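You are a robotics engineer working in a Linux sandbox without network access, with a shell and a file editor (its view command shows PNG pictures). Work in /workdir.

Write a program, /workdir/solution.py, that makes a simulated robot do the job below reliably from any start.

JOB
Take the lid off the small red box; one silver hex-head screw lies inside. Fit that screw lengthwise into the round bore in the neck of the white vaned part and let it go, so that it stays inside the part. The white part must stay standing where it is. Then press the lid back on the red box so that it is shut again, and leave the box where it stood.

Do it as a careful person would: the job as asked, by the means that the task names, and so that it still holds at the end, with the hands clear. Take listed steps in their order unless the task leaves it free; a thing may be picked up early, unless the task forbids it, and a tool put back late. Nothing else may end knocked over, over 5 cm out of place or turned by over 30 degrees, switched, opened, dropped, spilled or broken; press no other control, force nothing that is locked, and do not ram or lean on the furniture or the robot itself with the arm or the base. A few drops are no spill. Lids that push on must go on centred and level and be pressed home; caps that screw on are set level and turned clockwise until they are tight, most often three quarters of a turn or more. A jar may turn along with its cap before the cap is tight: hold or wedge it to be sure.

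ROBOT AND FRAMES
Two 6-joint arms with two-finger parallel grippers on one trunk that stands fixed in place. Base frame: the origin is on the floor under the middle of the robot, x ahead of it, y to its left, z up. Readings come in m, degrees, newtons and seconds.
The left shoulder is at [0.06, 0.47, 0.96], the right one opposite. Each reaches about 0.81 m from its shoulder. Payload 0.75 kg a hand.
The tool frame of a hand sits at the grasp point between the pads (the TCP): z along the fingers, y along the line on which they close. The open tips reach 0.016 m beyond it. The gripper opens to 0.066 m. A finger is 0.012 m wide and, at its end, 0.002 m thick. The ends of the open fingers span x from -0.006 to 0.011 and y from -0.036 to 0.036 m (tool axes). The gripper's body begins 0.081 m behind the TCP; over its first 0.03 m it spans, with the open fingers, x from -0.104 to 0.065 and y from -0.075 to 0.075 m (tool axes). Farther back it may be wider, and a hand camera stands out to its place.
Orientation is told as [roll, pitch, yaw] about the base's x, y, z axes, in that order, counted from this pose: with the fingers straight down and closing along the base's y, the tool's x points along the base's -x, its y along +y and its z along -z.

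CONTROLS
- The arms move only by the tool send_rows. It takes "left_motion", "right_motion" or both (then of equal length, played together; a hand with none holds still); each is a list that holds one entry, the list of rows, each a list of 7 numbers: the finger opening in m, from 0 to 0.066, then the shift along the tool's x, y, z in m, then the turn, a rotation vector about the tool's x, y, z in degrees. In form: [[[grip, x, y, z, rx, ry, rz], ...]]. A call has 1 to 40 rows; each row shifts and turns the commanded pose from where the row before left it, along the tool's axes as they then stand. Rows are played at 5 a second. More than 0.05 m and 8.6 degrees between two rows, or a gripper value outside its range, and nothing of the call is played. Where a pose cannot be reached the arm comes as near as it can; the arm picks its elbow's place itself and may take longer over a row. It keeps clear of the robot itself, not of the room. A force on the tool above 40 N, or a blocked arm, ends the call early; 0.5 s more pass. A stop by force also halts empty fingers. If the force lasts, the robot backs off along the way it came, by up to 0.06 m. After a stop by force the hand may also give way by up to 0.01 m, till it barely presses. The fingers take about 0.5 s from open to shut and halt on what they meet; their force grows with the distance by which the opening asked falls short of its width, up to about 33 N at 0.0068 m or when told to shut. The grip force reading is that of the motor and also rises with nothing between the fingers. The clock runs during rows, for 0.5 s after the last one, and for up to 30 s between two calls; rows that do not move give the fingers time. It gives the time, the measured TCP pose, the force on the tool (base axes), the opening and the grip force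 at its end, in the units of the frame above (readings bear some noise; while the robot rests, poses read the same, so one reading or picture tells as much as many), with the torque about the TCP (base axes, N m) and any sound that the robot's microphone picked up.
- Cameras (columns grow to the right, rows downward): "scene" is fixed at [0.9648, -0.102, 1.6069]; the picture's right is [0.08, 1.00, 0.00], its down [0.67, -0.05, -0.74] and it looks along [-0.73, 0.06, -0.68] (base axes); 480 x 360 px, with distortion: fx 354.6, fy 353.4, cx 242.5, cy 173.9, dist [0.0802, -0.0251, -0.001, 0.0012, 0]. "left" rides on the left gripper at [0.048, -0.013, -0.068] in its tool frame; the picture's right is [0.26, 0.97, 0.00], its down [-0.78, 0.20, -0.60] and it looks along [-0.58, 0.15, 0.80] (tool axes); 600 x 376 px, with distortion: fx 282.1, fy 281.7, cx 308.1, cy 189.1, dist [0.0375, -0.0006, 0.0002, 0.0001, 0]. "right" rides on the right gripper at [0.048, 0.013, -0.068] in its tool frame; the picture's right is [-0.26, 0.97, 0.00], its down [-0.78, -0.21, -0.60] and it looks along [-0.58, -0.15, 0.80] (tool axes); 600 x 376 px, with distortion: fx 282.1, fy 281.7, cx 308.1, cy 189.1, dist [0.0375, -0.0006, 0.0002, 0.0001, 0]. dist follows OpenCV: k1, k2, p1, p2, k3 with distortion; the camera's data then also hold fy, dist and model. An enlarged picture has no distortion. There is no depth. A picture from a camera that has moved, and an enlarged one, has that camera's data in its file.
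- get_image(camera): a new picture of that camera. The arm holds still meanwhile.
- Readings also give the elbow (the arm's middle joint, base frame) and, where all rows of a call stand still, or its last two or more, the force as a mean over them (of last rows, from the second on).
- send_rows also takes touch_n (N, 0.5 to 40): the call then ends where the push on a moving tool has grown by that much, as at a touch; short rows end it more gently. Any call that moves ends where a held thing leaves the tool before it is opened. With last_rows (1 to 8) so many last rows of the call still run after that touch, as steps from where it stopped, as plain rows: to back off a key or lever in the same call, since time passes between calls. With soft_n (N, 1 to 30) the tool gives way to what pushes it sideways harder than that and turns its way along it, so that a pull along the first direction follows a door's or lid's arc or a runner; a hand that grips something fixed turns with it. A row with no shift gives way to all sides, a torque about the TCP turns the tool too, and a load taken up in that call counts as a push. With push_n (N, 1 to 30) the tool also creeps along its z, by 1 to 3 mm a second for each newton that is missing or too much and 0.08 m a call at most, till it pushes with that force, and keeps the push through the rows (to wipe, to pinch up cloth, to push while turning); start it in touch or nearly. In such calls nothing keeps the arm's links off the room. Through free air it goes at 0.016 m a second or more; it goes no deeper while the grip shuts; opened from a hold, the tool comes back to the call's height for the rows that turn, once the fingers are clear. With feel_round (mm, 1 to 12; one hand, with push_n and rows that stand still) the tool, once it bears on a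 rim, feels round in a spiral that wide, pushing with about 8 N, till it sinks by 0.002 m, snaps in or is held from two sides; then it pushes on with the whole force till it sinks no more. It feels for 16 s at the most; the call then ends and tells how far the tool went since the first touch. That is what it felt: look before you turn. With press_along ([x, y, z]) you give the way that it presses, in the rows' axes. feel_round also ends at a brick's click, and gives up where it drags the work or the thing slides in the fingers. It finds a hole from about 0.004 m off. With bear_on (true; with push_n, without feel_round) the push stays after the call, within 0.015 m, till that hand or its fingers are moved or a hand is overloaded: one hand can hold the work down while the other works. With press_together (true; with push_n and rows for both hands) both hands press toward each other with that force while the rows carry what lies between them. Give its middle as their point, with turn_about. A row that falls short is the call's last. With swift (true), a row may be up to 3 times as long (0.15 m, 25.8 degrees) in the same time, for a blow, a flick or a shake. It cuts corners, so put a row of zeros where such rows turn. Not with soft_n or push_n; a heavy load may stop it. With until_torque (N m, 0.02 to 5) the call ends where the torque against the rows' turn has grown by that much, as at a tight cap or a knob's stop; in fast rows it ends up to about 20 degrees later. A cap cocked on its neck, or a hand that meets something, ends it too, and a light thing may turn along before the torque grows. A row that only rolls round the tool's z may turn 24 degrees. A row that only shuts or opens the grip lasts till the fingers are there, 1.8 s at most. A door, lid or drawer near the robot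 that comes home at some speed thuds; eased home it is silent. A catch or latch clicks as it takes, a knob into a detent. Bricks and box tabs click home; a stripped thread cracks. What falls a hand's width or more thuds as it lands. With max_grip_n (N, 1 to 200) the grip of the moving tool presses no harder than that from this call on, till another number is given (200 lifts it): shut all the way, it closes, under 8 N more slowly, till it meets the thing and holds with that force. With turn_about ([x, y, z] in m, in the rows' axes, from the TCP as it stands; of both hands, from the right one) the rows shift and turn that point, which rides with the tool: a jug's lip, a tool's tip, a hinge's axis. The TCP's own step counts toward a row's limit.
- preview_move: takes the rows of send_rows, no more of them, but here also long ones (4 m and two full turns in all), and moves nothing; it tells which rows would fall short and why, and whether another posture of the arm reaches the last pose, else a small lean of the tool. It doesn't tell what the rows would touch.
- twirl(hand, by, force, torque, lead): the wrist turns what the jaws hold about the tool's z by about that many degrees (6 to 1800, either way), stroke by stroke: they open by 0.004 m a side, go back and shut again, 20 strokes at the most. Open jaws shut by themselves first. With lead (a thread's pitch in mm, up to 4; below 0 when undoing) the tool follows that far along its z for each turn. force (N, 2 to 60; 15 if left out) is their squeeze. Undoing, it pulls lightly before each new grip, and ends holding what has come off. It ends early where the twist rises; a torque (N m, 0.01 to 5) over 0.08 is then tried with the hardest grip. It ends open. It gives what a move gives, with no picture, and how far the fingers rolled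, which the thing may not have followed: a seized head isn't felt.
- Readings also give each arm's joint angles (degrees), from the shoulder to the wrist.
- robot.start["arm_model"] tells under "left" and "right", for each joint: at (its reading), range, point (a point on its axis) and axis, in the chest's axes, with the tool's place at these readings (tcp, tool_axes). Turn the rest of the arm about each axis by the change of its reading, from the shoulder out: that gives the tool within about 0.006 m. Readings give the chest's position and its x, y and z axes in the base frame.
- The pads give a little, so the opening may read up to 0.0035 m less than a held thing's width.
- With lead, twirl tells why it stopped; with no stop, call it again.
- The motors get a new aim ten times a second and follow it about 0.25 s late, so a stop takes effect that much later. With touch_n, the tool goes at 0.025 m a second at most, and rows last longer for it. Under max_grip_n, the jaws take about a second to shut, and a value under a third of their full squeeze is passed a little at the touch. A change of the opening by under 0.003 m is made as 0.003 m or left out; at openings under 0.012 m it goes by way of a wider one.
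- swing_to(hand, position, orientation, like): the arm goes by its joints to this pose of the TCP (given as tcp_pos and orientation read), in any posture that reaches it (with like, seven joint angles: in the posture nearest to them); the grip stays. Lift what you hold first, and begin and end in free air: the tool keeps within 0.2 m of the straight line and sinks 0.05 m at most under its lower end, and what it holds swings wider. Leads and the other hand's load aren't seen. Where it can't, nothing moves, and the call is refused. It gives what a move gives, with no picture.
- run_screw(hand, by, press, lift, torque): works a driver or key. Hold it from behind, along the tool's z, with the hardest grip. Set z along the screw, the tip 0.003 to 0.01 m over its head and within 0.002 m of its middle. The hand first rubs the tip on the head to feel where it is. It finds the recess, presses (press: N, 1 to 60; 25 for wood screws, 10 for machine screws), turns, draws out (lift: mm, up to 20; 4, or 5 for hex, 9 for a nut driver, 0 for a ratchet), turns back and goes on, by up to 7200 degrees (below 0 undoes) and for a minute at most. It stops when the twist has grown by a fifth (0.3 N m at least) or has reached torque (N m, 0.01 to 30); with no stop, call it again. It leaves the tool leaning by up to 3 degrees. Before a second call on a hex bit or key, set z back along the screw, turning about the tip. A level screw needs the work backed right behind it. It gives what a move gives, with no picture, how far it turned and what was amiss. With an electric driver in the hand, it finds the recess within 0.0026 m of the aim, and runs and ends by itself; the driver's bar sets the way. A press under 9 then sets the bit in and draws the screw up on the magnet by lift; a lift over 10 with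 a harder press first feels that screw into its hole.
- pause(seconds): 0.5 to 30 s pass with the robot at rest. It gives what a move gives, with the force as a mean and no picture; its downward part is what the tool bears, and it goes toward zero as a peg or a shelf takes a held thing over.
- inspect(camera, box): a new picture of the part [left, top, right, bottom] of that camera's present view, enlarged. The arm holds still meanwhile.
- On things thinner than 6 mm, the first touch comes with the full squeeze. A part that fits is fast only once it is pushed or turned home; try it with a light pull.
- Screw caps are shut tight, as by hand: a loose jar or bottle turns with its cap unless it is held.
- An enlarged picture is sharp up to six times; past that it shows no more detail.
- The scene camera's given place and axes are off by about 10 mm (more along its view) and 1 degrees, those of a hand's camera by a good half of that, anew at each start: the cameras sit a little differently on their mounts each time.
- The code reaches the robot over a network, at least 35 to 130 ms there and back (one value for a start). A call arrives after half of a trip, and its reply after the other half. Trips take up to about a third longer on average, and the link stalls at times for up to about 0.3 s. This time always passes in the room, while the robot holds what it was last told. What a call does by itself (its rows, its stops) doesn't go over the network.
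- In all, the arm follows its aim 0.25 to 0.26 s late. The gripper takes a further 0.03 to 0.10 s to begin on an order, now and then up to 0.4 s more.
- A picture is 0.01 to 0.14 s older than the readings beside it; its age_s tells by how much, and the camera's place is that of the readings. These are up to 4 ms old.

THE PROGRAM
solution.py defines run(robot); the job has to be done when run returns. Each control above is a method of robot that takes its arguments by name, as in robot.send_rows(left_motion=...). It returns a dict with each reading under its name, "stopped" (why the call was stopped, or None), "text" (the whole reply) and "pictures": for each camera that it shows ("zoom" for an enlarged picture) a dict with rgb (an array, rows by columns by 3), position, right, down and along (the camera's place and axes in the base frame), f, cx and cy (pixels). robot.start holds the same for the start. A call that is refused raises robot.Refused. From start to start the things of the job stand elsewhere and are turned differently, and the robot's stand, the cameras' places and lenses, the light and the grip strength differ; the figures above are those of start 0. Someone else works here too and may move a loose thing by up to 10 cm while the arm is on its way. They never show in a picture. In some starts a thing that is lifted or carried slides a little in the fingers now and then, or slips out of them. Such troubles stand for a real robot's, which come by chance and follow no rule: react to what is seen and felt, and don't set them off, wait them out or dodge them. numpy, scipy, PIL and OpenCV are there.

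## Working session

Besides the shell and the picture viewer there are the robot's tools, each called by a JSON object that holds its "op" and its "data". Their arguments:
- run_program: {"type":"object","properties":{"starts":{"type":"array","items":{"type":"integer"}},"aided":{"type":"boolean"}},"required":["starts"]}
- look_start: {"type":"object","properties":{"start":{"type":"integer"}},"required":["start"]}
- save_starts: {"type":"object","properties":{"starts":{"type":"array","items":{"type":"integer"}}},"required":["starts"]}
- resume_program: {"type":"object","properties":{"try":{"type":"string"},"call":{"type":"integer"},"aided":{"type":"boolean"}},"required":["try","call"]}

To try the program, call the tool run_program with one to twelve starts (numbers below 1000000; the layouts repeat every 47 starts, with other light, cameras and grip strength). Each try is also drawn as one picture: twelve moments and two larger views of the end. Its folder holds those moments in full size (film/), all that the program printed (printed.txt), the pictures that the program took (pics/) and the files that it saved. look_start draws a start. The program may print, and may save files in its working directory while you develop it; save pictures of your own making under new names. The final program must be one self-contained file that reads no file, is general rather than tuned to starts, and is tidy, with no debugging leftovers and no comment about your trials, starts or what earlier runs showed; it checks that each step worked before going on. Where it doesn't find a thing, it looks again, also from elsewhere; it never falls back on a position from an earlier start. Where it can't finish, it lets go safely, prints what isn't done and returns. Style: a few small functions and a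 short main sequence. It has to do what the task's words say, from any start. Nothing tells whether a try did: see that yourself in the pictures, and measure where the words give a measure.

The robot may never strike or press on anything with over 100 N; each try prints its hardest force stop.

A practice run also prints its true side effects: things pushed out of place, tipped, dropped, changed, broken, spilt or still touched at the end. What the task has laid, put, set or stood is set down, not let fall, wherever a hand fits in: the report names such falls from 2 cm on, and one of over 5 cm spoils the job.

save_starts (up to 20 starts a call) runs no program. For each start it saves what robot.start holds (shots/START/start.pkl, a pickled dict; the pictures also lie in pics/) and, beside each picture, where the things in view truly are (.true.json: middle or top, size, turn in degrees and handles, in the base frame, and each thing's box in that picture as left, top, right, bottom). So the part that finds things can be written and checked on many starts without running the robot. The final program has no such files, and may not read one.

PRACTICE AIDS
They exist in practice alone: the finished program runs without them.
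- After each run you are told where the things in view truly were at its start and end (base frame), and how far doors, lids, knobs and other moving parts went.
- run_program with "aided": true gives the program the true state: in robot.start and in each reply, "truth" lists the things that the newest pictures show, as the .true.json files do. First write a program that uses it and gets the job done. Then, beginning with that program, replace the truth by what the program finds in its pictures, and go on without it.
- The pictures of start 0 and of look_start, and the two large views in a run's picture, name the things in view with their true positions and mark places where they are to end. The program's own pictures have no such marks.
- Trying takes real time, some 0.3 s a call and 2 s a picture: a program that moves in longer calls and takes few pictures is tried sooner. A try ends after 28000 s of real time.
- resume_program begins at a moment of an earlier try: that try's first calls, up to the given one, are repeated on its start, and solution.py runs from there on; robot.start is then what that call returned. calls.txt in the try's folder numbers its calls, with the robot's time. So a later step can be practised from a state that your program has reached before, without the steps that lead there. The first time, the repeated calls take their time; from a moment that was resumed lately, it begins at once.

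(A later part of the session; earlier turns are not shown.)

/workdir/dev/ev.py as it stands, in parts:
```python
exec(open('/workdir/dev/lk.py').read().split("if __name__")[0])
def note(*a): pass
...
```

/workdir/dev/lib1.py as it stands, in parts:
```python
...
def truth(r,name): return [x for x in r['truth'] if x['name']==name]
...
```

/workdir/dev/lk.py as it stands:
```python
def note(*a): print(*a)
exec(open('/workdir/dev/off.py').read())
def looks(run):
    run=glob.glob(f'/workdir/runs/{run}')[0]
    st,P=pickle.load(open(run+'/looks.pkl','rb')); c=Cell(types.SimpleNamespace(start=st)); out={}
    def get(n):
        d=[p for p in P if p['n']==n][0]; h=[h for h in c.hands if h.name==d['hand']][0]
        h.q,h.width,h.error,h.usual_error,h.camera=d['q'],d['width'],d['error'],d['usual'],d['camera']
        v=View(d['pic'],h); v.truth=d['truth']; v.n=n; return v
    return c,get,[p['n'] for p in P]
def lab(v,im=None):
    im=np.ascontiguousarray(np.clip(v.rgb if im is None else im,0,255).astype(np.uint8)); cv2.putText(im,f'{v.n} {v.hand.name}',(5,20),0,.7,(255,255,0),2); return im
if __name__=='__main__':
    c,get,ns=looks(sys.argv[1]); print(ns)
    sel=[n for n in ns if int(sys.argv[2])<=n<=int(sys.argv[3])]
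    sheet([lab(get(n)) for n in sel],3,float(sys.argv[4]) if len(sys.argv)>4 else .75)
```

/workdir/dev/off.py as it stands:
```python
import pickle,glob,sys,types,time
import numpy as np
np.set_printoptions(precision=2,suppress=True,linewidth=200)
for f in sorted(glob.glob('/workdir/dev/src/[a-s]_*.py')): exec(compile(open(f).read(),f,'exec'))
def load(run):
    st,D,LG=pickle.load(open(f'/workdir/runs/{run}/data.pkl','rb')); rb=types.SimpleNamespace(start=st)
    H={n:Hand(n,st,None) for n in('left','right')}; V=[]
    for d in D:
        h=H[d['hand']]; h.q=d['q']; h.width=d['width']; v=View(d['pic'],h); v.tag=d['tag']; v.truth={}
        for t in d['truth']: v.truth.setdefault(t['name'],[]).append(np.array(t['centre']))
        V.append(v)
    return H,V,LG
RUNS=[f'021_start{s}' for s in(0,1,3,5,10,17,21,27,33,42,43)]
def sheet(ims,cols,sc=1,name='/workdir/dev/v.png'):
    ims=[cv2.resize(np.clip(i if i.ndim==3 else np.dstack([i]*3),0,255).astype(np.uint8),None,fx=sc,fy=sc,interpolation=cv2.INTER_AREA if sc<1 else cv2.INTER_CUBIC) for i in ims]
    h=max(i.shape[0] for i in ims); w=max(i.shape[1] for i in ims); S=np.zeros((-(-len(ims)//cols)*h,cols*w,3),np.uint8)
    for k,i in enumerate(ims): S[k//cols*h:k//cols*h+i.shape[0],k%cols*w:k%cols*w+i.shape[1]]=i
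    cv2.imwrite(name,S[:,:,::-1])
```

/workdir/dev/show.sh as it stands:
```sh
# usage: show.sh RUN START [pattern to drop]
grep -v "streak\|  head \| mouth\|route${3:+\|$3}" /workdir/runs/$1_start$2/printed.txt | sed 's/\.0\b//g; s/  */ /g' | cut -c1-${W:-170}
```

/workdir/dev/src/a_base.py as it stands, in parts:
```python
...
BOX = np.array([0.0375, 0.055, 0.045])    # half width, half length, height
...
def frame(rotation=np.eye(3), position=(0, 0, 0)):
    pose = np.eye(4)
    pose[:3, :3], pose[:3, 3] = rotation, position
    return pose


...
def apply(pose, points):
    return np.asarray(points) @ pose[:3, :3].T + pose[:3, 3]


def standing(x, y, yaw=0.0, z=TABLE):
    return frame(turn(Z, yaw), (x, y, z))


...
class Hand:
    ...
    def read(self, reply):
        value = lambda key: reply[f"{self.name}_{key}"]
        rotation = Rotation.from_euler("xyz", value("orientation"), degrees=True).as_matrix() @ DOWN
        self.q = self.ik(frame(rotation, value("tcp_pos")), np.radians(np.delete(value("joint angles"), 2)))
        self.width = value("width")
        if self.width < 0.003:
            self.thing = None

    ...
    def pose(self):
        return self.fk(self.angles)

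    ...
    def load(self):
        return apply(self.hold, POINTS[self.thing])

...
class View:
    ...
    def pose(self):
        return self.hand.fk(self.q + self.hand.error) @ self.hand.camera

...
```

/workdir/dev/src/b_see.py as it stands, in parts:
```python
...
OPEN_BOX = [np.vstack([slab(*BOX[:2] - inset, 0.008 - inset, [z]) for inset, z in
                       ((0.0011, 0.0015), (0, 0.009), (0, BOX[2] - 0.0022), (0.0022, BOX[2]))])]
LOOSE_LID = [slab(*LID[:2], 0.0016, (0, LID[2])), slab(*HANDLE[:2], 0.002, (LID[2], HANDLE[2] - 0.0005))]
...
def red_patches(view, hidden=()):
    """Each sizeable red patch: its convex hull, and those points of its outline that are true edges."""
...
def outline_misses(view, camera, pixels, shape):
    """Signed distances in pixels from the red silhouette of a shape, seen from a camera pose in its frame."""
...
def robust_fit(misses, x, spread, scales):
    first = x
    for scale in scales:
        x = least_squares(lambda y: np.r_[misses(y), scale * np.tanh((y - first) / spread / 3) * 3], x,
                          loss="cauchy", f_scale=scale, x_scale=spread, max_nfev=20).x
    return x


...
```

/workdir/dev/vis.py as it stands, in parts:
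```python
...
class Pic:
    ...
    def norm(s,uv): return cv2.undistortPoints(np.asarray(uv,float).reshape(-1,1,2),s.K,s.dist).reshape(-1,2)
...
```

```bash
cd /workdir; W=200 bash dev/show.sh 113 5 "pry " | head -75 | cut -c1-190; W=200 bash dev/show.sh 113 24 "pry " | head -30 | cut -c1-190
```

```text
 48 calibrated 10 1.03 [-2.6 -0.4 0.6 2.9 0.1 0.6] [ 2.4 0.7 -0.9 -3.9 -3.9 -0.6]
 48 done survey B(430 116 802 y-90 t0) L(430 116 835 y-90 t0) W(376 307 860 y61 t0)
 48 plan left [ 41.2 53.5 74.4 -82.2 -46.9 146.2] 70 0
 52 located box left [1.2 1.5] -0.3 [ 0. -0.1 0. -0.3 0.2 -0. ] ('off', array([8. , 9.5]))
 57 gripped lid 0.0488 B(430 116 803 y-90 t0) L(430 116 835 y-90 t0) W(376 307 860 y61 t0)
 60 located box right [-4.3 -2.7] -0.1 [-0. 0. 0. 0.1 -0. 0.1] ('off', array([3.7, 7.9]))
 TEXT 71 heard: pop
 74 lifted B(450 84 802 y-91 t0) L(432 115 874 y-90 t1) W(376 307 860 y61 t0)
 79 laid lid [ -80. -160.] B(471 -12 802 y-106 t0) L(341 -33 790 y-90 t0) W(376 307 860 y61 t0)
 82 done take_lid_off B(471 -12 802 y-106 t0) L(342 -33 790 y-90 t0) W(376 307 860 y61 t0)
 98 screw True [-1.1 10.2] 179.4 B(471 -12 802 y-106 t0) L~(342 -33 790 y-90 t0) S(474 0 793 y-105 t0) W(376 307 860 y61 t0)
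100 located box right [ -6.6 -11.7] 0.4 [ 0. 0. -0. 0.1 -0. 0.1] ('off', array([7.1, 7.9]))
105 at screw right -0.0142833749067835 -0.41 [-0.4 0.1 -0. ] B(471 -12 802 y-106 t0) L(342 -33 790 y-90 t0) S(474 0 793 y-105 t0) W(376 307 860 y61 t0)
107 gripped screw 0.0083 B(471 -12 802 y-106 t0) L(342 -33 790 y-90 t0) S(473 1 793 y-108 t3) W(376 307 860 y61 t0)
108 caution 0.6 this hand does not reach the bore
108 caution 0.3 this hand does not reach the bore
112 laid screw [ -40. -140.] B(471 -12 802 y-106 t0) L(342 -33 790 y-90 t0) S(430 -147 789 y-108 t3) W(376 307 860 y61 t0)
fit_screw: this hand does not reach the bore
115 B(471 -12 802 y-106 t0) L(342 -33 790 y-90 t0) S(430 -146 789 y-108 t0) W(376 307 860 y61 t0)
122 done clear_hands B(471 -12 802 y-106 t0) L~(342 -33 790 y-90 t0) S(430 -146 789 y-108 t0) W(376 307 860 y61 t0)
125 screw False [ -3.3 -139.6] -4.4 B(471 -12 802 y-106 t0) L(342 -33 790 y-90 t0) S(430 -146 789 y-108 t0) W(376 307 860 y61 t0)
136 at screw right -0.013212167151935844 0.14 [-1.5 -1. -1.7] B(471 -12 802 y-106 t0) L(342 -33 790 y-90 t0) S(430 -146 789 y-108 t0) W(376 307 860 y61 t0)
138 gripped screw 0.0085 B(471 -12 802 y-106 t0) L(342 -33 790 y-90 t0) S(427 -145 789 y-107 t2) W(376 307 860 y61 t0)
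139 caution 0.6 this hand does not reach the bore
139 caution 0.3 this hand does not reach the bore
142 laid screw [ -40. -140.] B(471 -12 802 y-106 t0) L(342 -33 790 y-90 t0) S(426 -151 789 y-107 t2) W(376 307 860 y61 t0)
fit_screw: this hand does not reach the bore
145 B(471 -12 802 y-106 t0) L(342 -33 790 y-90 t0) S(426 -151 789 y-107 t0) W(376 307 860 y61 t0)
152 done clear_hands B(471 -12 802 y-106 t0) L~(342 -33 790 y-90 t0) S(426 -151 789 y-107 t0) W(376 307 860 y61 t0)
155 screw False [ -6. -144.7] -4 B(471 -12 802 y-106 t0) L(342 -33 790 y-90 t0) S(426 -151 789 y-107 t0) W(376 307 860 y61 t0)
166 at screw right -0.013212167151935844 0.14 [ 0.3 -0.5 0. ] B(471 -12 802 y-106 t0) L(342 -33 790 y-90 t0) S(426 -151 789 y-107 t0) W(376 307 860 y61 t0)
168 gripped screw 0.0083 B(471 -12 802 y-106 t0) L(342 -33 790 y-90 t0) S(425 -150 789 y-107 t1) W(376 307 860 y61 t0)
169 caution 0.6 this hand does not reach the bore
169 caution 0.3 this hand does not reach the bore
172 laid screw [ -40. -140.] B(471 -12 802 y-106 t0) L(342 -33 790 y-90 t0) S(427 -147 789 y-108 t2) W(376 307 860 y61 t0)
fit_screw: this hand does not reach the bore
175 B(471 -12 802 y-106 t0) L(342 -33 790 y-90 t0) S(428 -147 789 y-107 t0) W(376 307 860 y61 t0)
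182 done clear_hands B(471 -12 802 y-106 t0) L~(342 -33 790 y-90 t0) S(428 -147 789 y-107 t0) W(376 307 860 y61 t0)
185 screw False [ -5.4 -140.5] -4.3 B(471 -12 802 y-106 t0) L(342 -33 790 y-90 t0) S(428 -147 789 y-107 t0) W(376 307 860 y61 t0)
196 at screw right -0.013212167151935844 0.14 [ 1.1 -0.7 0.1] B(471 -12 802 y-106 t0) L(342 -33 790 y-90 t0) S(428 -147 789 y-107 t0) W(376 307 860 y61 t0)
198 gripped screw 0.0083 B(471 -12 802 y-106 t0) L(342 -33 790 y-90 t0) S(428 -146 789 y-108 t1) W(376 307 860 y61 t0)
199 caution 0.6 this hand does not reach the bore
199 caution 0.3 this hand does not reach the bore
202 laid screw [ -40. -140.] B(471 -12 802 y-106 t0) L(342 -33 790 y-90 t0) S(426 -148 789 y-106 t3) W(376 307 860 y61 t0)
fit_screw: this hand does not reach the bore
205 B(471 -12 802 y-106 t0) L(342 -33 790 y-90 t0) S(427 -148 789 y-106 t0) W(376 307 860 y61 t0)
212 done clear_hands B(471 -12 802 y-106 t0) L~(342 -33 790 y-90 t0) S(427 -148 789 y-106 t0) W(376 307 860 y61 t0)
218 screw False [ -7.2 -137.4] 178.2 B(471 -12 802 y-106 t0) L(342 -33 790 y-90 t0) S(427 -148 789 y-106 t0) W(376 307 860 y61 t0)
fit_screw: the screw is not where it was
222 B(471 -12 802 y-106 t0) L(342 -33 790 y-90 t0) S(427 -148 789 y-106 t0) W(376 307 860 y61 t0)
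228 done clear_hands B(471 -12 802 y-106 t0) L~(342 -33 790 y-90 t0) S(427 -148 789 y-106 t0) W(376 307 860 y61 t0)
231 screw False [ -5.9 -143.2] -3.3 B(471 -12 802 y-106 t0) L(342 -33 790 y-90 t0) S(427 -148 789 y-106 t0) W(376 307 860 y61 t0)
242 at screw right -0.013212167151935844 0.14 [ 0.6 -1.1 -1.1] B(471 -12 802 y-106 t0) L(342 -33 790 y-90 t0) S(427 -148 789 y-106 t0) W(376 307 860 y61 t0)
244 gripped screw 0.0083 B(471 -12 802 y-106 t0) L(342 -33 790 y-90 t0) S(426 -148 789 y-107 t0) W(376 307 860 y61 t0)
245 caution 0.6 this hand does not reach the bore
245 caution 0.3 this hand does not reach the bore
248 laid screw [ -40. -140.] B(471 -12 802 y-106 t0) L(342 -33 790 y-90 t0) S(427 -149 789 y-107 t3) W(376 307 860 y61 t0)
fit_screw: this hand does not reach the bore
251 B(471 -12 802 y-106 t0) L(342 -33 790 y-90 t0) S(427 -149 789 y-107 t0) W(376 307 860 y61 t0)
258 done clear_hands B(471 -12 802 y-106 t0) L~(342 -33 790 y-90 t0) S(427 -149 789 y-107 t0) W(376 307 860 y61 t0)
261 screw False [ -5.4 -142.7] -4 B(471 -12 802 y-106 t0) L(342 -33 790 y-90 t0) S(427 -149 789 y-107 t0) W(376 307 860 y61 t0)
272 at screw right -0.013212167151935844 0.14 [ 0.7 -1. -0.1] B(471 -12 802 y-106 t0) L(342 -33 790 y-90 t0) S(427 -149 789 y-107 t0) W(376 307 860 y61 t0)
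274 gripped screw 0.0083 B(471 -12 802 y-106 t0) L(342 -33 790 y-90 t0) S(427 -149 789 y-107 t0) W(376 307 860 y61 t0)
275 caution 0.6 this hand does not reach the bore
275 caution 0.3 this hand does not reach the bore
278 laid screw [ -40. -140.] B(471 -12 802 y-106 t0) L(342 -33 790 y-90 t0) S(424 -152 789 y-107 t3) W(376 307 860 y61 t0)
fit_screw: this hand does not reach the bore
281 B(471 -12 802 y-106 t0) L(342 -33 790 y-90 t0) S(425 -152 789 y-107 t0) W(376 307 860 y61 t0)
288 done clear_hands B(471 -12 802 y-106 t0) L~(342 -33 790 y-90 t0) S(425 -152 789 y-107 t0) W(376 307 860 y61 t0)
Not done: fit_screw
288 shutting left 24
290 located box left [3. 2.8] 0.5 [ 0.1 -0.1 0.1 0.4 0.3 0. ] ('off', array([ 8.1, 10. ]))
292 located lid left [ 3.6 -2.1] 0 [ 0. 0.2 -0.1 -0.6 -0.3 0.1] ('off', array([15.4, 4. ]))
299 gripped lid 0.0488 B(471 -12 802 y-106 t0) L(341 -34 791 y-90 t0) S(425 -152 789 y-107 t0) W(376 307 860 y61 t0)
302 held lid [-1.3 0.2 -2.1] [ 0. -0.1 -0.2] [0.1 0.1 0.2]
 45 calibrated 10 0.68 [-0.7 -0.1 0.6 0.8 0.4 0.8] [ 0.2 -0.1 -0. 1.1 -0.5 1.4]
 45 done survey B(430 -4 802 y-90 t0) L~(430 -4 835 y-90 t0) W(420 240 860 y-23 t0)
 45 plan left [ 29.8 42. 100.1 -79.5 -56.5 129.9] 70 12
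 47 located box left [ 4.5 -1.2] 0.2 [ 0. 0. -0.1 -0.5 -0.3 0. ] ('off', array([1.9, 2.1]))
 52 gripped lid 0.0488 B(431 -3 803 y-90 t0) L(431 -3 836 y-90 t0) W(348 171 860 y-23 t0)
 55 located box right [-3.1 4.2] 0.2 [-0.1 0.3 -0.1 -0. 0. -0.4] ('off', array([-2.2, 5.3]))
 TEXT 78 heard: pop
 81 lifted B(440 5 802 y-88 t0) L(434 -8 884 y-90 t2) W(348 171 860 y-23 t0)
 87 laid lid [140. 140.] B(440 5 802 y-88 t0) L(572 141 791 y-90 t1) W(348 171 860 y-23 t0)
 90 done take_lid_off B(440 5 802 y-88 t0) L(575 139 790 y-90 t0) W(348 171 860 y-23 t0)
 92 screw True [ 0.4 13.1] -1.5 B(440 5 802 y-88 t0) L(575 139 790 y-90 t0) S(440 17 793 y-88 t0) W(348 171 860 y-23 t0)
fit_screw: the white part has been moved
 97 B(440 5 802 y-88 t0) L(575 139 790 y-90 t0) S~(440 17 793 y-88 t0) W(348 171 860 y-23 t0)
100 done clear_hands B(440 5 802 y-88 t0) L~(575 139 790 y-90 t0) S~(440 17 793 y-88 t0) W(348 171 860 y-23 t0)
102 screw True [ 0.2 13.2] -1.3 B(440 5 802 y-88 t0) L(575 139 790 y-90 t0) S(440 17 793 y-88 t0) W(348 171 860 y-23 t0)
108 located box right [2.5 3.8] -0.5 [-0. 0.2 -0.1 0.1 -0.6 -0. ] ('off', array([-1.7, 6.7]))
115 at screw right -0.013212167151935844 0.14 [ 0.5 -0.8 -1.5] B(440 5 802 y-88 t0) L(575 139 790 y-90 t0) S(440 17 793 y-88 t0) W(348 171 860 y-23 t0)
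117 gripped screw 0.0085 B(440 5 802 y-88 t0) L(575 139 790 y-90 t0) S(439 18 793 y-90 t0) W(348 171 860 y-23 t0)
 TEXT 119 stopped in row 4 (right hand): the force on the tool passed its limit at 40 N (the readings are from after the stop); the commanded pose is now the measured one
fit_screw: stopped in row 4 (right hand): the force on the tool passed its limit at 40 N (the readings are from after the stop); the commanded pose is now the measured one
119 B(440 5 802 y-88 t0) L(575 139 790 y-90 t0) S(438 26 864 y-85 t4) W(348 171 860 y-23 t0)
124 done clear_hands B(440 5 802 y-88 t0) L~(575 139 790 y-90 t0) S(279 -362 1109 y179 t8) W(348 171 860 y-23 t0)
133 over bore B(440 5 802 y-88 t0) L(575 139 790 y-90 t0) S(347 175 978 y79 t82) W(348 171 860 y-23 t0)
135 in bore 0.0085 [ 1. -0. -1.9] B(440 5 802 y-88 t0) L(575 139 790 y-90 t0) S(349 173 938 y81 t82) W(348 171 860 y-23 t0)
137 released 0.0265 B(440 5 802 y-88 t0) L(575 139 790 y-90 t0) S(349 169 834 y-132 t94) W(348 171 860 y-23 t0)
138 released 0 B(440 5 802 y-88 t0) L(575 139 790 y-90 t0) S(349 169 834 y-132 t94) W(348 171 860 y-23 t0)
142 clutter [16, 1, 0, 0]
142 done fit_screw B(440 5 802 y-88 t0) L(575 139 790 y-90 t0) S(349 169 834 y-132 t94) W(348 171 860 y-23 t0)
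144 shutting left 12
148 located box left [ 3.1 -5.5] 0.6 [-0. 0.2 -0.1 -0.4 -0.5 0. ] ('off', array([1.4, 1.2]))
```

```bash
cd /workdir; grep -n "mouth\|route\|TEXT" runs/113_start23/printed.txt | head -20 | cut -c1-200; sed -n 68,76p runs/113_start23/calls.txt | cut -c1-200; echo; grep "pry \|TEXT\|route" runs/113_start5/printed.txt | head -14 | cut -c1-200; echo;  grep "pry \|TEXT\|route" runs/113_start24/printed.txt | head -30 | cut -c1-200; python3 - <<'EOF'
import pickle
for s in (23,24,27):
    st,P=pickle.load(open(f'/workdir/runs/113_start{s}/looks.pkl','rb'))
    print(s,[(p['n'],p['hand'][0],p['truth']['calibration master']['old'],tuple(round(v*1e3) for v in p['truth']['calibration master']['centre'][:2])) for p in P if 40<p['n']<100])
EOF
```

```text
2: 46    mouth [477.5 221.5 940. ] 0.33 0.62
5: 46     route right 2
11: 72    mouth [481.7 222.8 939.7] 0.27 0.72
12: 72     route left 2
13:   TEXT 73 stopped in row 26 (left hand): the force on the tool passed its limit at 40 N (the readings are from after the stop); the commanded pose is now the measured one
16: 74     route left 2
21: 93    mouth [420.2 222.3 939.9] 0.4 0.56
28:111    mouth [421.5 222.6 939. ] 0.17 0.74
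29:111     route left 3
35:   TEXT 124 heard: pop
38:127     route left 3
44:137     route right 2
53:159     route right 2
59:163     route right 2
60:164     route right 2
67:172     route right 2
71:183     route right 2
77:188     route right 2
83:192     route right 2
89:196     route right 2
68 208.9 s send_rows
69 209.7 s send_rows
70 211.2 s send_rows
71 218.2 s send_rows
72 218.3 s get_image
73 224.1 s send_rows
74 225.0 s swing_to
75 233.7 s send_rows
76 234.9 s send_rows

 50     route left 2
 57     route right 4
 66   pry from B(431.0 114.0 811.0 y-90 t0) L(431.0 115.0 843.0 y-90 t0) W(376.0 307.0 860.0 y61 t0)
 67   pry 5 0 4 [ 1.5 -4.1  2.9] B(432.0 115.0 811.0 y-90 t1) L(432.0 115.0 844.0 y-90 t1) W(376.
 68   pry 8 0 4 [ 4.1 -6.4  5.8] B(434.0 118.0 811.0 y-90 t1) L(434.0 118.0 844.0 y-90 t1) W(376.
 69   pry 9 0 4 [ 5.7 -8.3  6.9] B(435.0 120.0 811.0 y-90 t1) L(435.0 119.0 844.0 y-90 t1) W(376.
 70   pry 9 0 3 [ 7.  -9.5  8.4] B(436.0 121.0 812.0 y-90 t1) L(436.0 121.0 844.0 y-90 t1) W(376.
   TEXT 71 heard: pop
 71   pry 9 14 0 [15.8  7.7  2. ] B(436.0 120.0 802.0 y-90 t0) L(432.0 117.0 846.0 y-90 t1) W(376.
 74     route right 4
108     route right 2
125     route right 2
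155     route right 2
185     route right 2

 45     route left 2
 52     route right 4
 61   pry from B(434.0 -4.0 813.0 y-90 t1) L(434.0 -4.0 846.0 y-90 t1) W(348.0 171.0 860.0 y-23 t0)
 62   pry 5 0 4 [ 2.5  0.2 -0.1] B(436.0 -3.0 813.0 y-90 t1) L(436.0 -3.0 846.0 y-90 t1) W(348.0 
 63   pry 8 0 4 [ 4.8 -0.4 -0.3] B(439.0 0.0 814.0 y-90 t1) L(438.0 0.0 847.0 y-90 t1) W(348.0 17
 64   pry 9 0 4 [ 6.7 -1.  -0.1] B(440.0 2.0 814.0 y-90 t1) L(440.0 1.0 847.0 y-90 t1) W(348.0 17
 65   pry 9 0 3 [ 8.2 -1.3 -0. ] B(441.0 3.0 814.0 y-90 t1) L(441.0 3.0 847.0 y-90 t1) W(348.0 17
 66   pry 9 14 0 [10.5 10.  -7.7] B(443.0 5.0 814.0 y-90 t1) L(442.0 5.0 847.0 y-90 t1) W(348.0 17
 67   pry 9 -28 0 [ 16.1 -17.3   6.9] B(448.0 11.0 814.0 y-89 t1) L(447.0 10.0 847.0 y-89 t1) W(348.0 
 68   pry 9 14 0 [15.9 -6.2 -1.9] B(448.0 11.0 815.0 y-89 t1) L(447.0 10.0 847.0 y-89 t1) W(348.0 
 69   pry 9 0 -12 [16.8 -8.  -6.6] B(448.0 12.0 815.0 y-89 t2) L(448.0 11.0 848.0 y-89 t2) W(348.0 
 70   pry 9 0 12 [17.6 -6.3 -7.9] B(448.0 12.0 815.0 y-89 t2) L(448.0 11.0 848.0 y-89 t2) W(348.0 
 76   pry from B(434.0 -5.0 816.0 y-90 t1) L(434.0 -4.0 849.0 y-90 t1) W(348.0 171.0 860.0 y-23 t0)
 77   pry 5 0 4 [ 1.6 -0.8 -1.9] B(436.0 -3.0 817.0 y-90 t1) L(435.0 -3.0 850.0 y-90 t1) W(348.0 
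   TEXT 78 heard: pop
 78   pry 8 0 4 [10.6  2.7  0.4] B(440.0 5.0 802.0 y-88 t0) L(434.0 -4.0 850.0 y-90 t1) W(348.0 1
 81     route right 4
 92     route left 2
102     route left 2
   TEXT 119 stopped in row 4 (right hand): the force on the tool passed its limit at 40 N (the readings are from after the stop); the commanded pose is now the measured one
150     route left 4
161     route left 2
   TEXT 178 heard: snap
182     route left 2
183     route left 2
185     route left 2
204     route left 2
23 [(42, 'r', '', (475, 225)), (45, 'r', '', (475, 225)), (48, 'r', '', (475, 225)), (65, 'r', '', (475, 225)), (72, 'l', '', (475, 225)), (84, 'r', '', (414, 224)), (93, 'l', '', (414, 224))]
24 [(41, 'r', '', (420, 240)), (44, 'r', '', (420, 240)), (47, 'l', '', (348, 171)), (55, 'r', '', (348, 171)), (92, 'l', '', (348, 171)), (95, 'l', '', (348, 171)), (97, 'l', '', (348, 171))]
27 [(43, 'r', '', (401, 94)), (47, 'r', '', (401, 94)), (53, 'r', '', (401, 94)), (55, 'r', '', (401, 94)), (72, 'r', '', (401, 94)), (80, 'l', '', (401, 94)), (83, 'l', '', (401, 94))]
```

View /workdir/runs/113_start5/film.png

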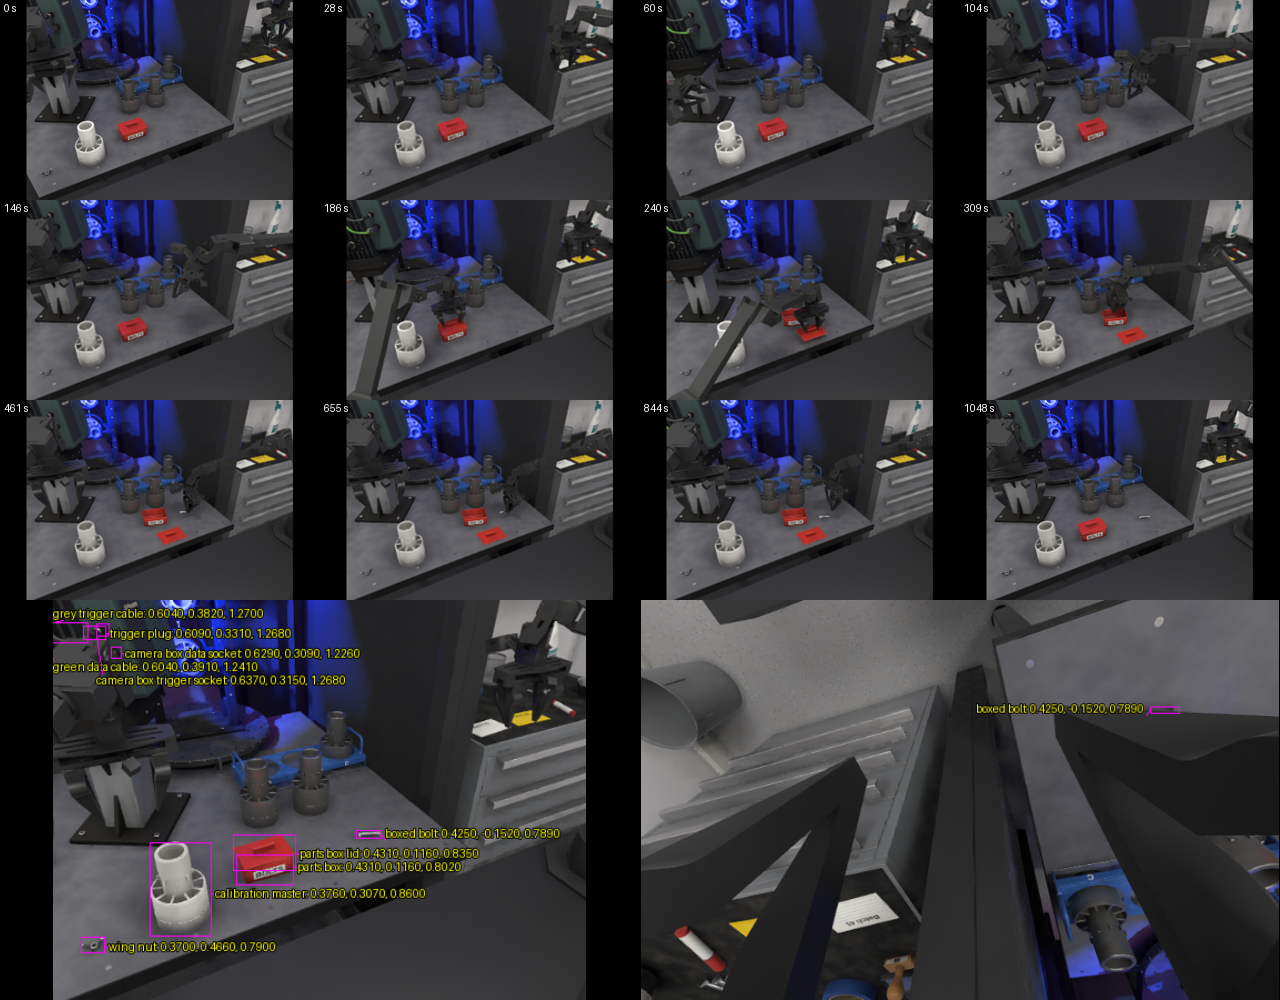

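```bash
cd /workdir; python3 - <<'EOF'
import json,cv2,numpy as np
vis=[];ims=[]
for s in range(47):
    t=json.load(open(f'shots/{s}/pics/000_scene.true.json'))['things']
    n={x['name']:x for x in t}
    vis.append((s,'W' if 'calibration master' in n else '-','B' if 'parts box' in n else '-'))
    if s<12: ims.append(cv2.imread(f'shots/{s}/pics/000_scene.png'))
print(vis)
cv2.imwrite('dev/v.png',cv2.resize(np.vstack([np.hstack(ims[i:i+4]) for i in (0,4,8)]),None,fx=.75,fy=.75,interpolation=cv2.INTER_AREA))
EOF
```

```text
[(0, 'W', 'B'), (1, 'W', 'B'), (2, 'W', 'B'), (3, 'W', 'B'), (4, 'W', 'B'), (5, 'W', 'B'), (6, 'W', 'B'), (7, 'W', 'B'), (8, 'W', 'B'), (9, 'W', 'B'), (10, 'W', 'B'), (11, 'W', 'B'), (12, 'W', 'B'), (13, 'W', 'B'), (14, 'W', 'B'), (15, 'W', 'B'), (16, 'W', 'B'), (17, 'W', 'B'), (18, 'W', 'B'), (19, 'W', 'B'), (20, 'W', 'B'), (21, 'W', 'B'), (22, 'W', 'B'), (23, 'W', 'B'), (24, 'W', 'B'), (25, 'W', 'B'), (26, 'W', 'B'), (27, 'W', 'B'), (28, 'W', 'B'), (29, 'W', 'B'), (30, 'W', 'B'), (31, 'W', 'B'), (32, 'W', 'B'), (33, 'W', 'B'), (34, 'W', 'B'), (35, 'W', 'B'), (36, 'W', 'B'), (37, 'W', 'B'), (38, 'W', 'B'), (39, 'W', 'B'), (40, 'W', 'B'), (41, 'W', 'B'), (42, 'W', 'B'), (43, 'W', 'B'), (44, 'W', 'B'), (45, 'W', 'B'), (46, 'W', 'B')]
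```

View /workdir/dev/v.png

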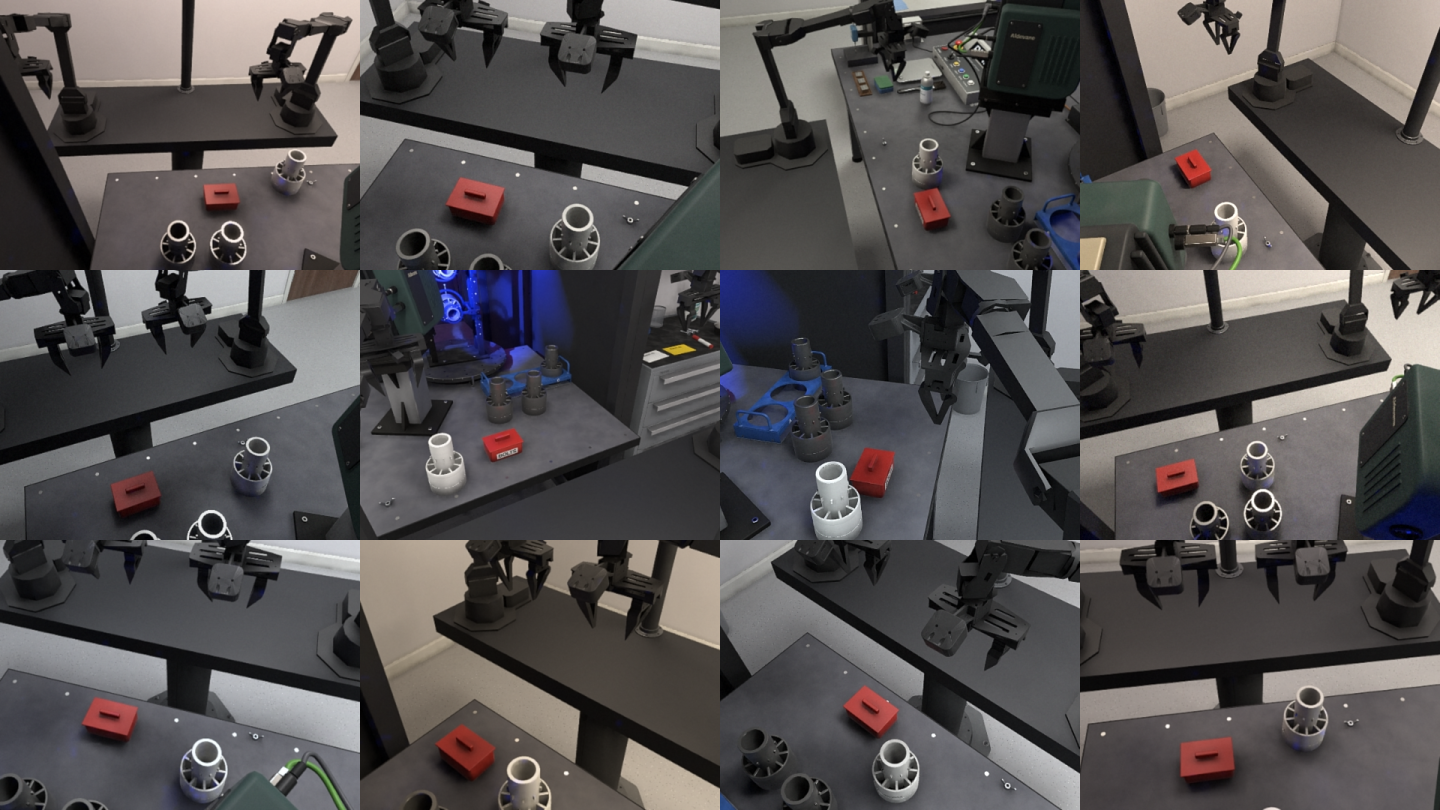

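```bash
cd /workdir; cat > /tmp/r1.py <<'EOF'
import sys; sys.argv=['x']
exec(open('/workdir/dev/lk.py').read().split("if __name__")[0])
def true_offset(b): return ''
CASES={11:(152,162,172),23:(311,321,331),27:(164,174,184),24:(172,),10:(147,158,168),5:(310,320)}
ims=[]
for s,ns in CASES.items():
    c,get,all_=looks(f'113_start{s}')
    for n in ns:
        v=get(n); im=np.ascontiguousarray(np.clip(v.rgb,0,255).astype(np.uint8))
        p=max(red_patches(v),key=lambda p:cv2.contourArea(p[0]))[1]
        for q in p: im[int(round(q[1])),int(round(q[0]))]=(0,255,0)
        m=p.mean(0).astype(int); m=np.clip(m,[120,90],[480,286]); im=np.ascontiguousarray(im[m[1]-90:m[1]+90,m[0]-120:m[0]+120]); cv2.putText(im,f'{s}:{n}',(3,14),0,.5,(255,255,0),1); ims.append(im)
sheet(ims,4,1.5)
EOF
python3 /tmp/r1.py
```

```text
(no output)
```

View /workdir/dev/v.png

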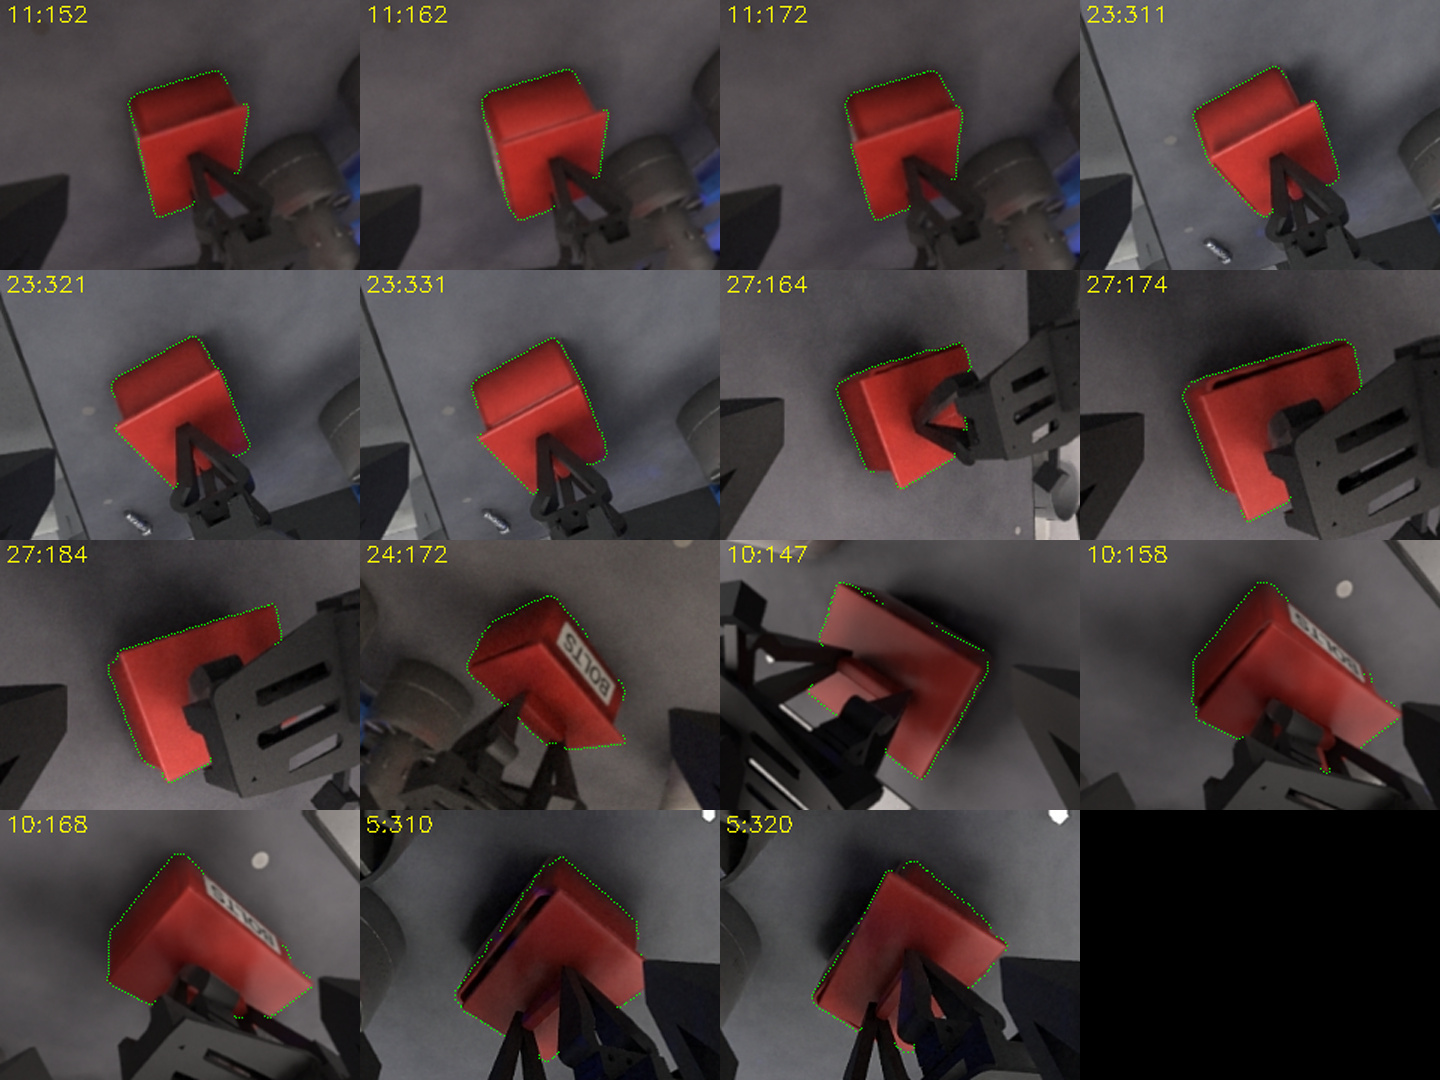

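```bash
cd /workdir; cat > /tmp/r2.py <<'EOF'
import sys; sys.argv=['x']
exec(open('/workdir/dev/lk.py').read().split("if __name__")[0])
CASES={11:(152,162,172),23:(311,321,331),27:(164,174,184),24:(172,),10:(147,158,168),5:(310,320)}
def fit(view, box, spread):
    camera = lambda x: frame(cv2.Rodrigues(x[6:])[0], x[3:6]) @ inv(box) @ view.pose
    shape = lambda x: OPEN_BOX + [apply(standing(*x[:3], BOX[2]), part) for part in LOOSE_LID]
    pixels=max(red_patches(view),key=lambda p:cv2.contourArea(p[0]))[1]
    misses = lambda x: outline_misses(view, camera(x), pixels, shape(x))
    x = robust_fit(misses, np.zeros(9), np.array(spread), (20, 5, 2, 0.7))
    return x,np.percentile(np.abs(misses(x)),80)
for s,ns in CASES.items():
    c,get,all_=looks(f'113_start{s}')
    for n in ns:
        v=get(n); b,l=v.truth['parts box'],v.truth['parts box lid']; box=standing(*b['centre'][:2],b['yaw']+90)
        true=(box[:3,:3].T@(np.array(l['centre'])-b['centre']))[:2]*1e3; d=v.pose[:3,3]-apply(box,.045*Z)
        print(s,n,'el',round(np.degrees(np.arcsin(d[2]/norm(d)))),round(norm(d),2),end=' | ')
        for sp in ([0.005, 0.005, 3, 0.02, 0.02, 0.004, 0.015, 0.015, 0.1],[0.005, 0.005, 1, 0.02, 0.02, 0.002, 0.005, 0.005, 0.1],[0.005, 0.005, .3, 0.02, 0.02, 0.001, 0.002, 0.002, 0.1]):
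            x,m=fit(v,box,sp); print((x[:2]*1e3-true).round(1),round(x[2]-(l['yaw']-b['yaw']),1),round(m,2),end=' | ')
        print()
EOF
python3 /tmp/r2.py | sed 's/  */ /g'
```

```text
11 152 el 30 0.35 | [ 0.3 -0.7] -0.2 0.33 | [ 0.3 -0.8] -0.3 0.33 | [ 0.4 -0.9] -0.1 0.4 | 
11 162 el 31 0.35 | [ 1.1 -0.2] 0.1 0.59 | [ 1.2 -0.5] 0.3 0.58 | [ 1.1 -0.6] 0.1 0.64 | 
11 172 el 31 0.35 | [ 0.3 -0.1] 0.7 0.33 | [0.1 0.8] 0.7 0.35 | [0.1 1.2] 0.8 0.38 | 
23 311 el 32 0.35 | [ 1.4 -3.9] -0.3 0.28 | [ 1.4 -4.2] -0.1 0.28 | [ 1.3 -4.5] 0.0 0.35 | 
23 321 el 32 0.35 | [0.1 0.4] -0.3 0.21 | [0.1 0.3] -0.1 0.23 | [0.1 0.5] 0.1 0.23 | 
23 331 el 31 0.35 | [-1.4 -1.6] 0.8 0.32 | [-1.4 -1.7] 0.8 0.33 | [-1.5 -1.9] 0.9 0.37 | 
27 164 el 44 0.35 | [-0. 0.6] 0.3 0.48 | [0.2 0.9] 0.1 0.49 | [-1.2 -0.8] -0.9 0.6 | 
27 174 el 56 0.29 | [0.1 0.7] 0.1 0.27 | [0.1 0.7] 0.1 0.29 | [-0.7 0.5] -0.7 0.29 | 
27 184 el 56 0.29 | [0.2 0.4] -1.3 0.29 | [0.6 0.4] -1.5 0.33 | [0.6 0.5] -1.8 0.3 | 
24 172 el 32 0.35 | [2.5 1.1] -0.1 0.5 | [2.5 1.1] -0.3 0.49 | [2.5 1. ] -0.8 0.47 | 
10 147 el 54 0.29 | [-3. -1.] -3.1 0.68 | [-2.4 0.3] -1.1 0.79 | [-2.3 0.5] -1.0 0.79 | 
10 158 el 48 0.28 | [0.2 1.2] 0.4 0.36 | [0.2 1.1] 0.7 0.37 | [0.2 0.8] 0.7 0.37 | 
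10 168 el 49 0.28 | [-0.1 -0.3] 0.3 0.37 | [-0.1 -0.2] 0.4 0.37 | [-0.1 -0.3] 0.4 0.35 | 
5 310 el 51 0.28 | [-0.4 1.9] -0.9 1.12 | [-0.4 1.9] -0.6 1.21 | [-0.6 2.2] -0.2 1.23 | 
5 320 el 50 0.29 | [2.9 0.2] -4.1 0.91 | [0.7 0. ] -0.9 0.78 | [ 0.9 -1.6] -8.0 1.29 | 
```

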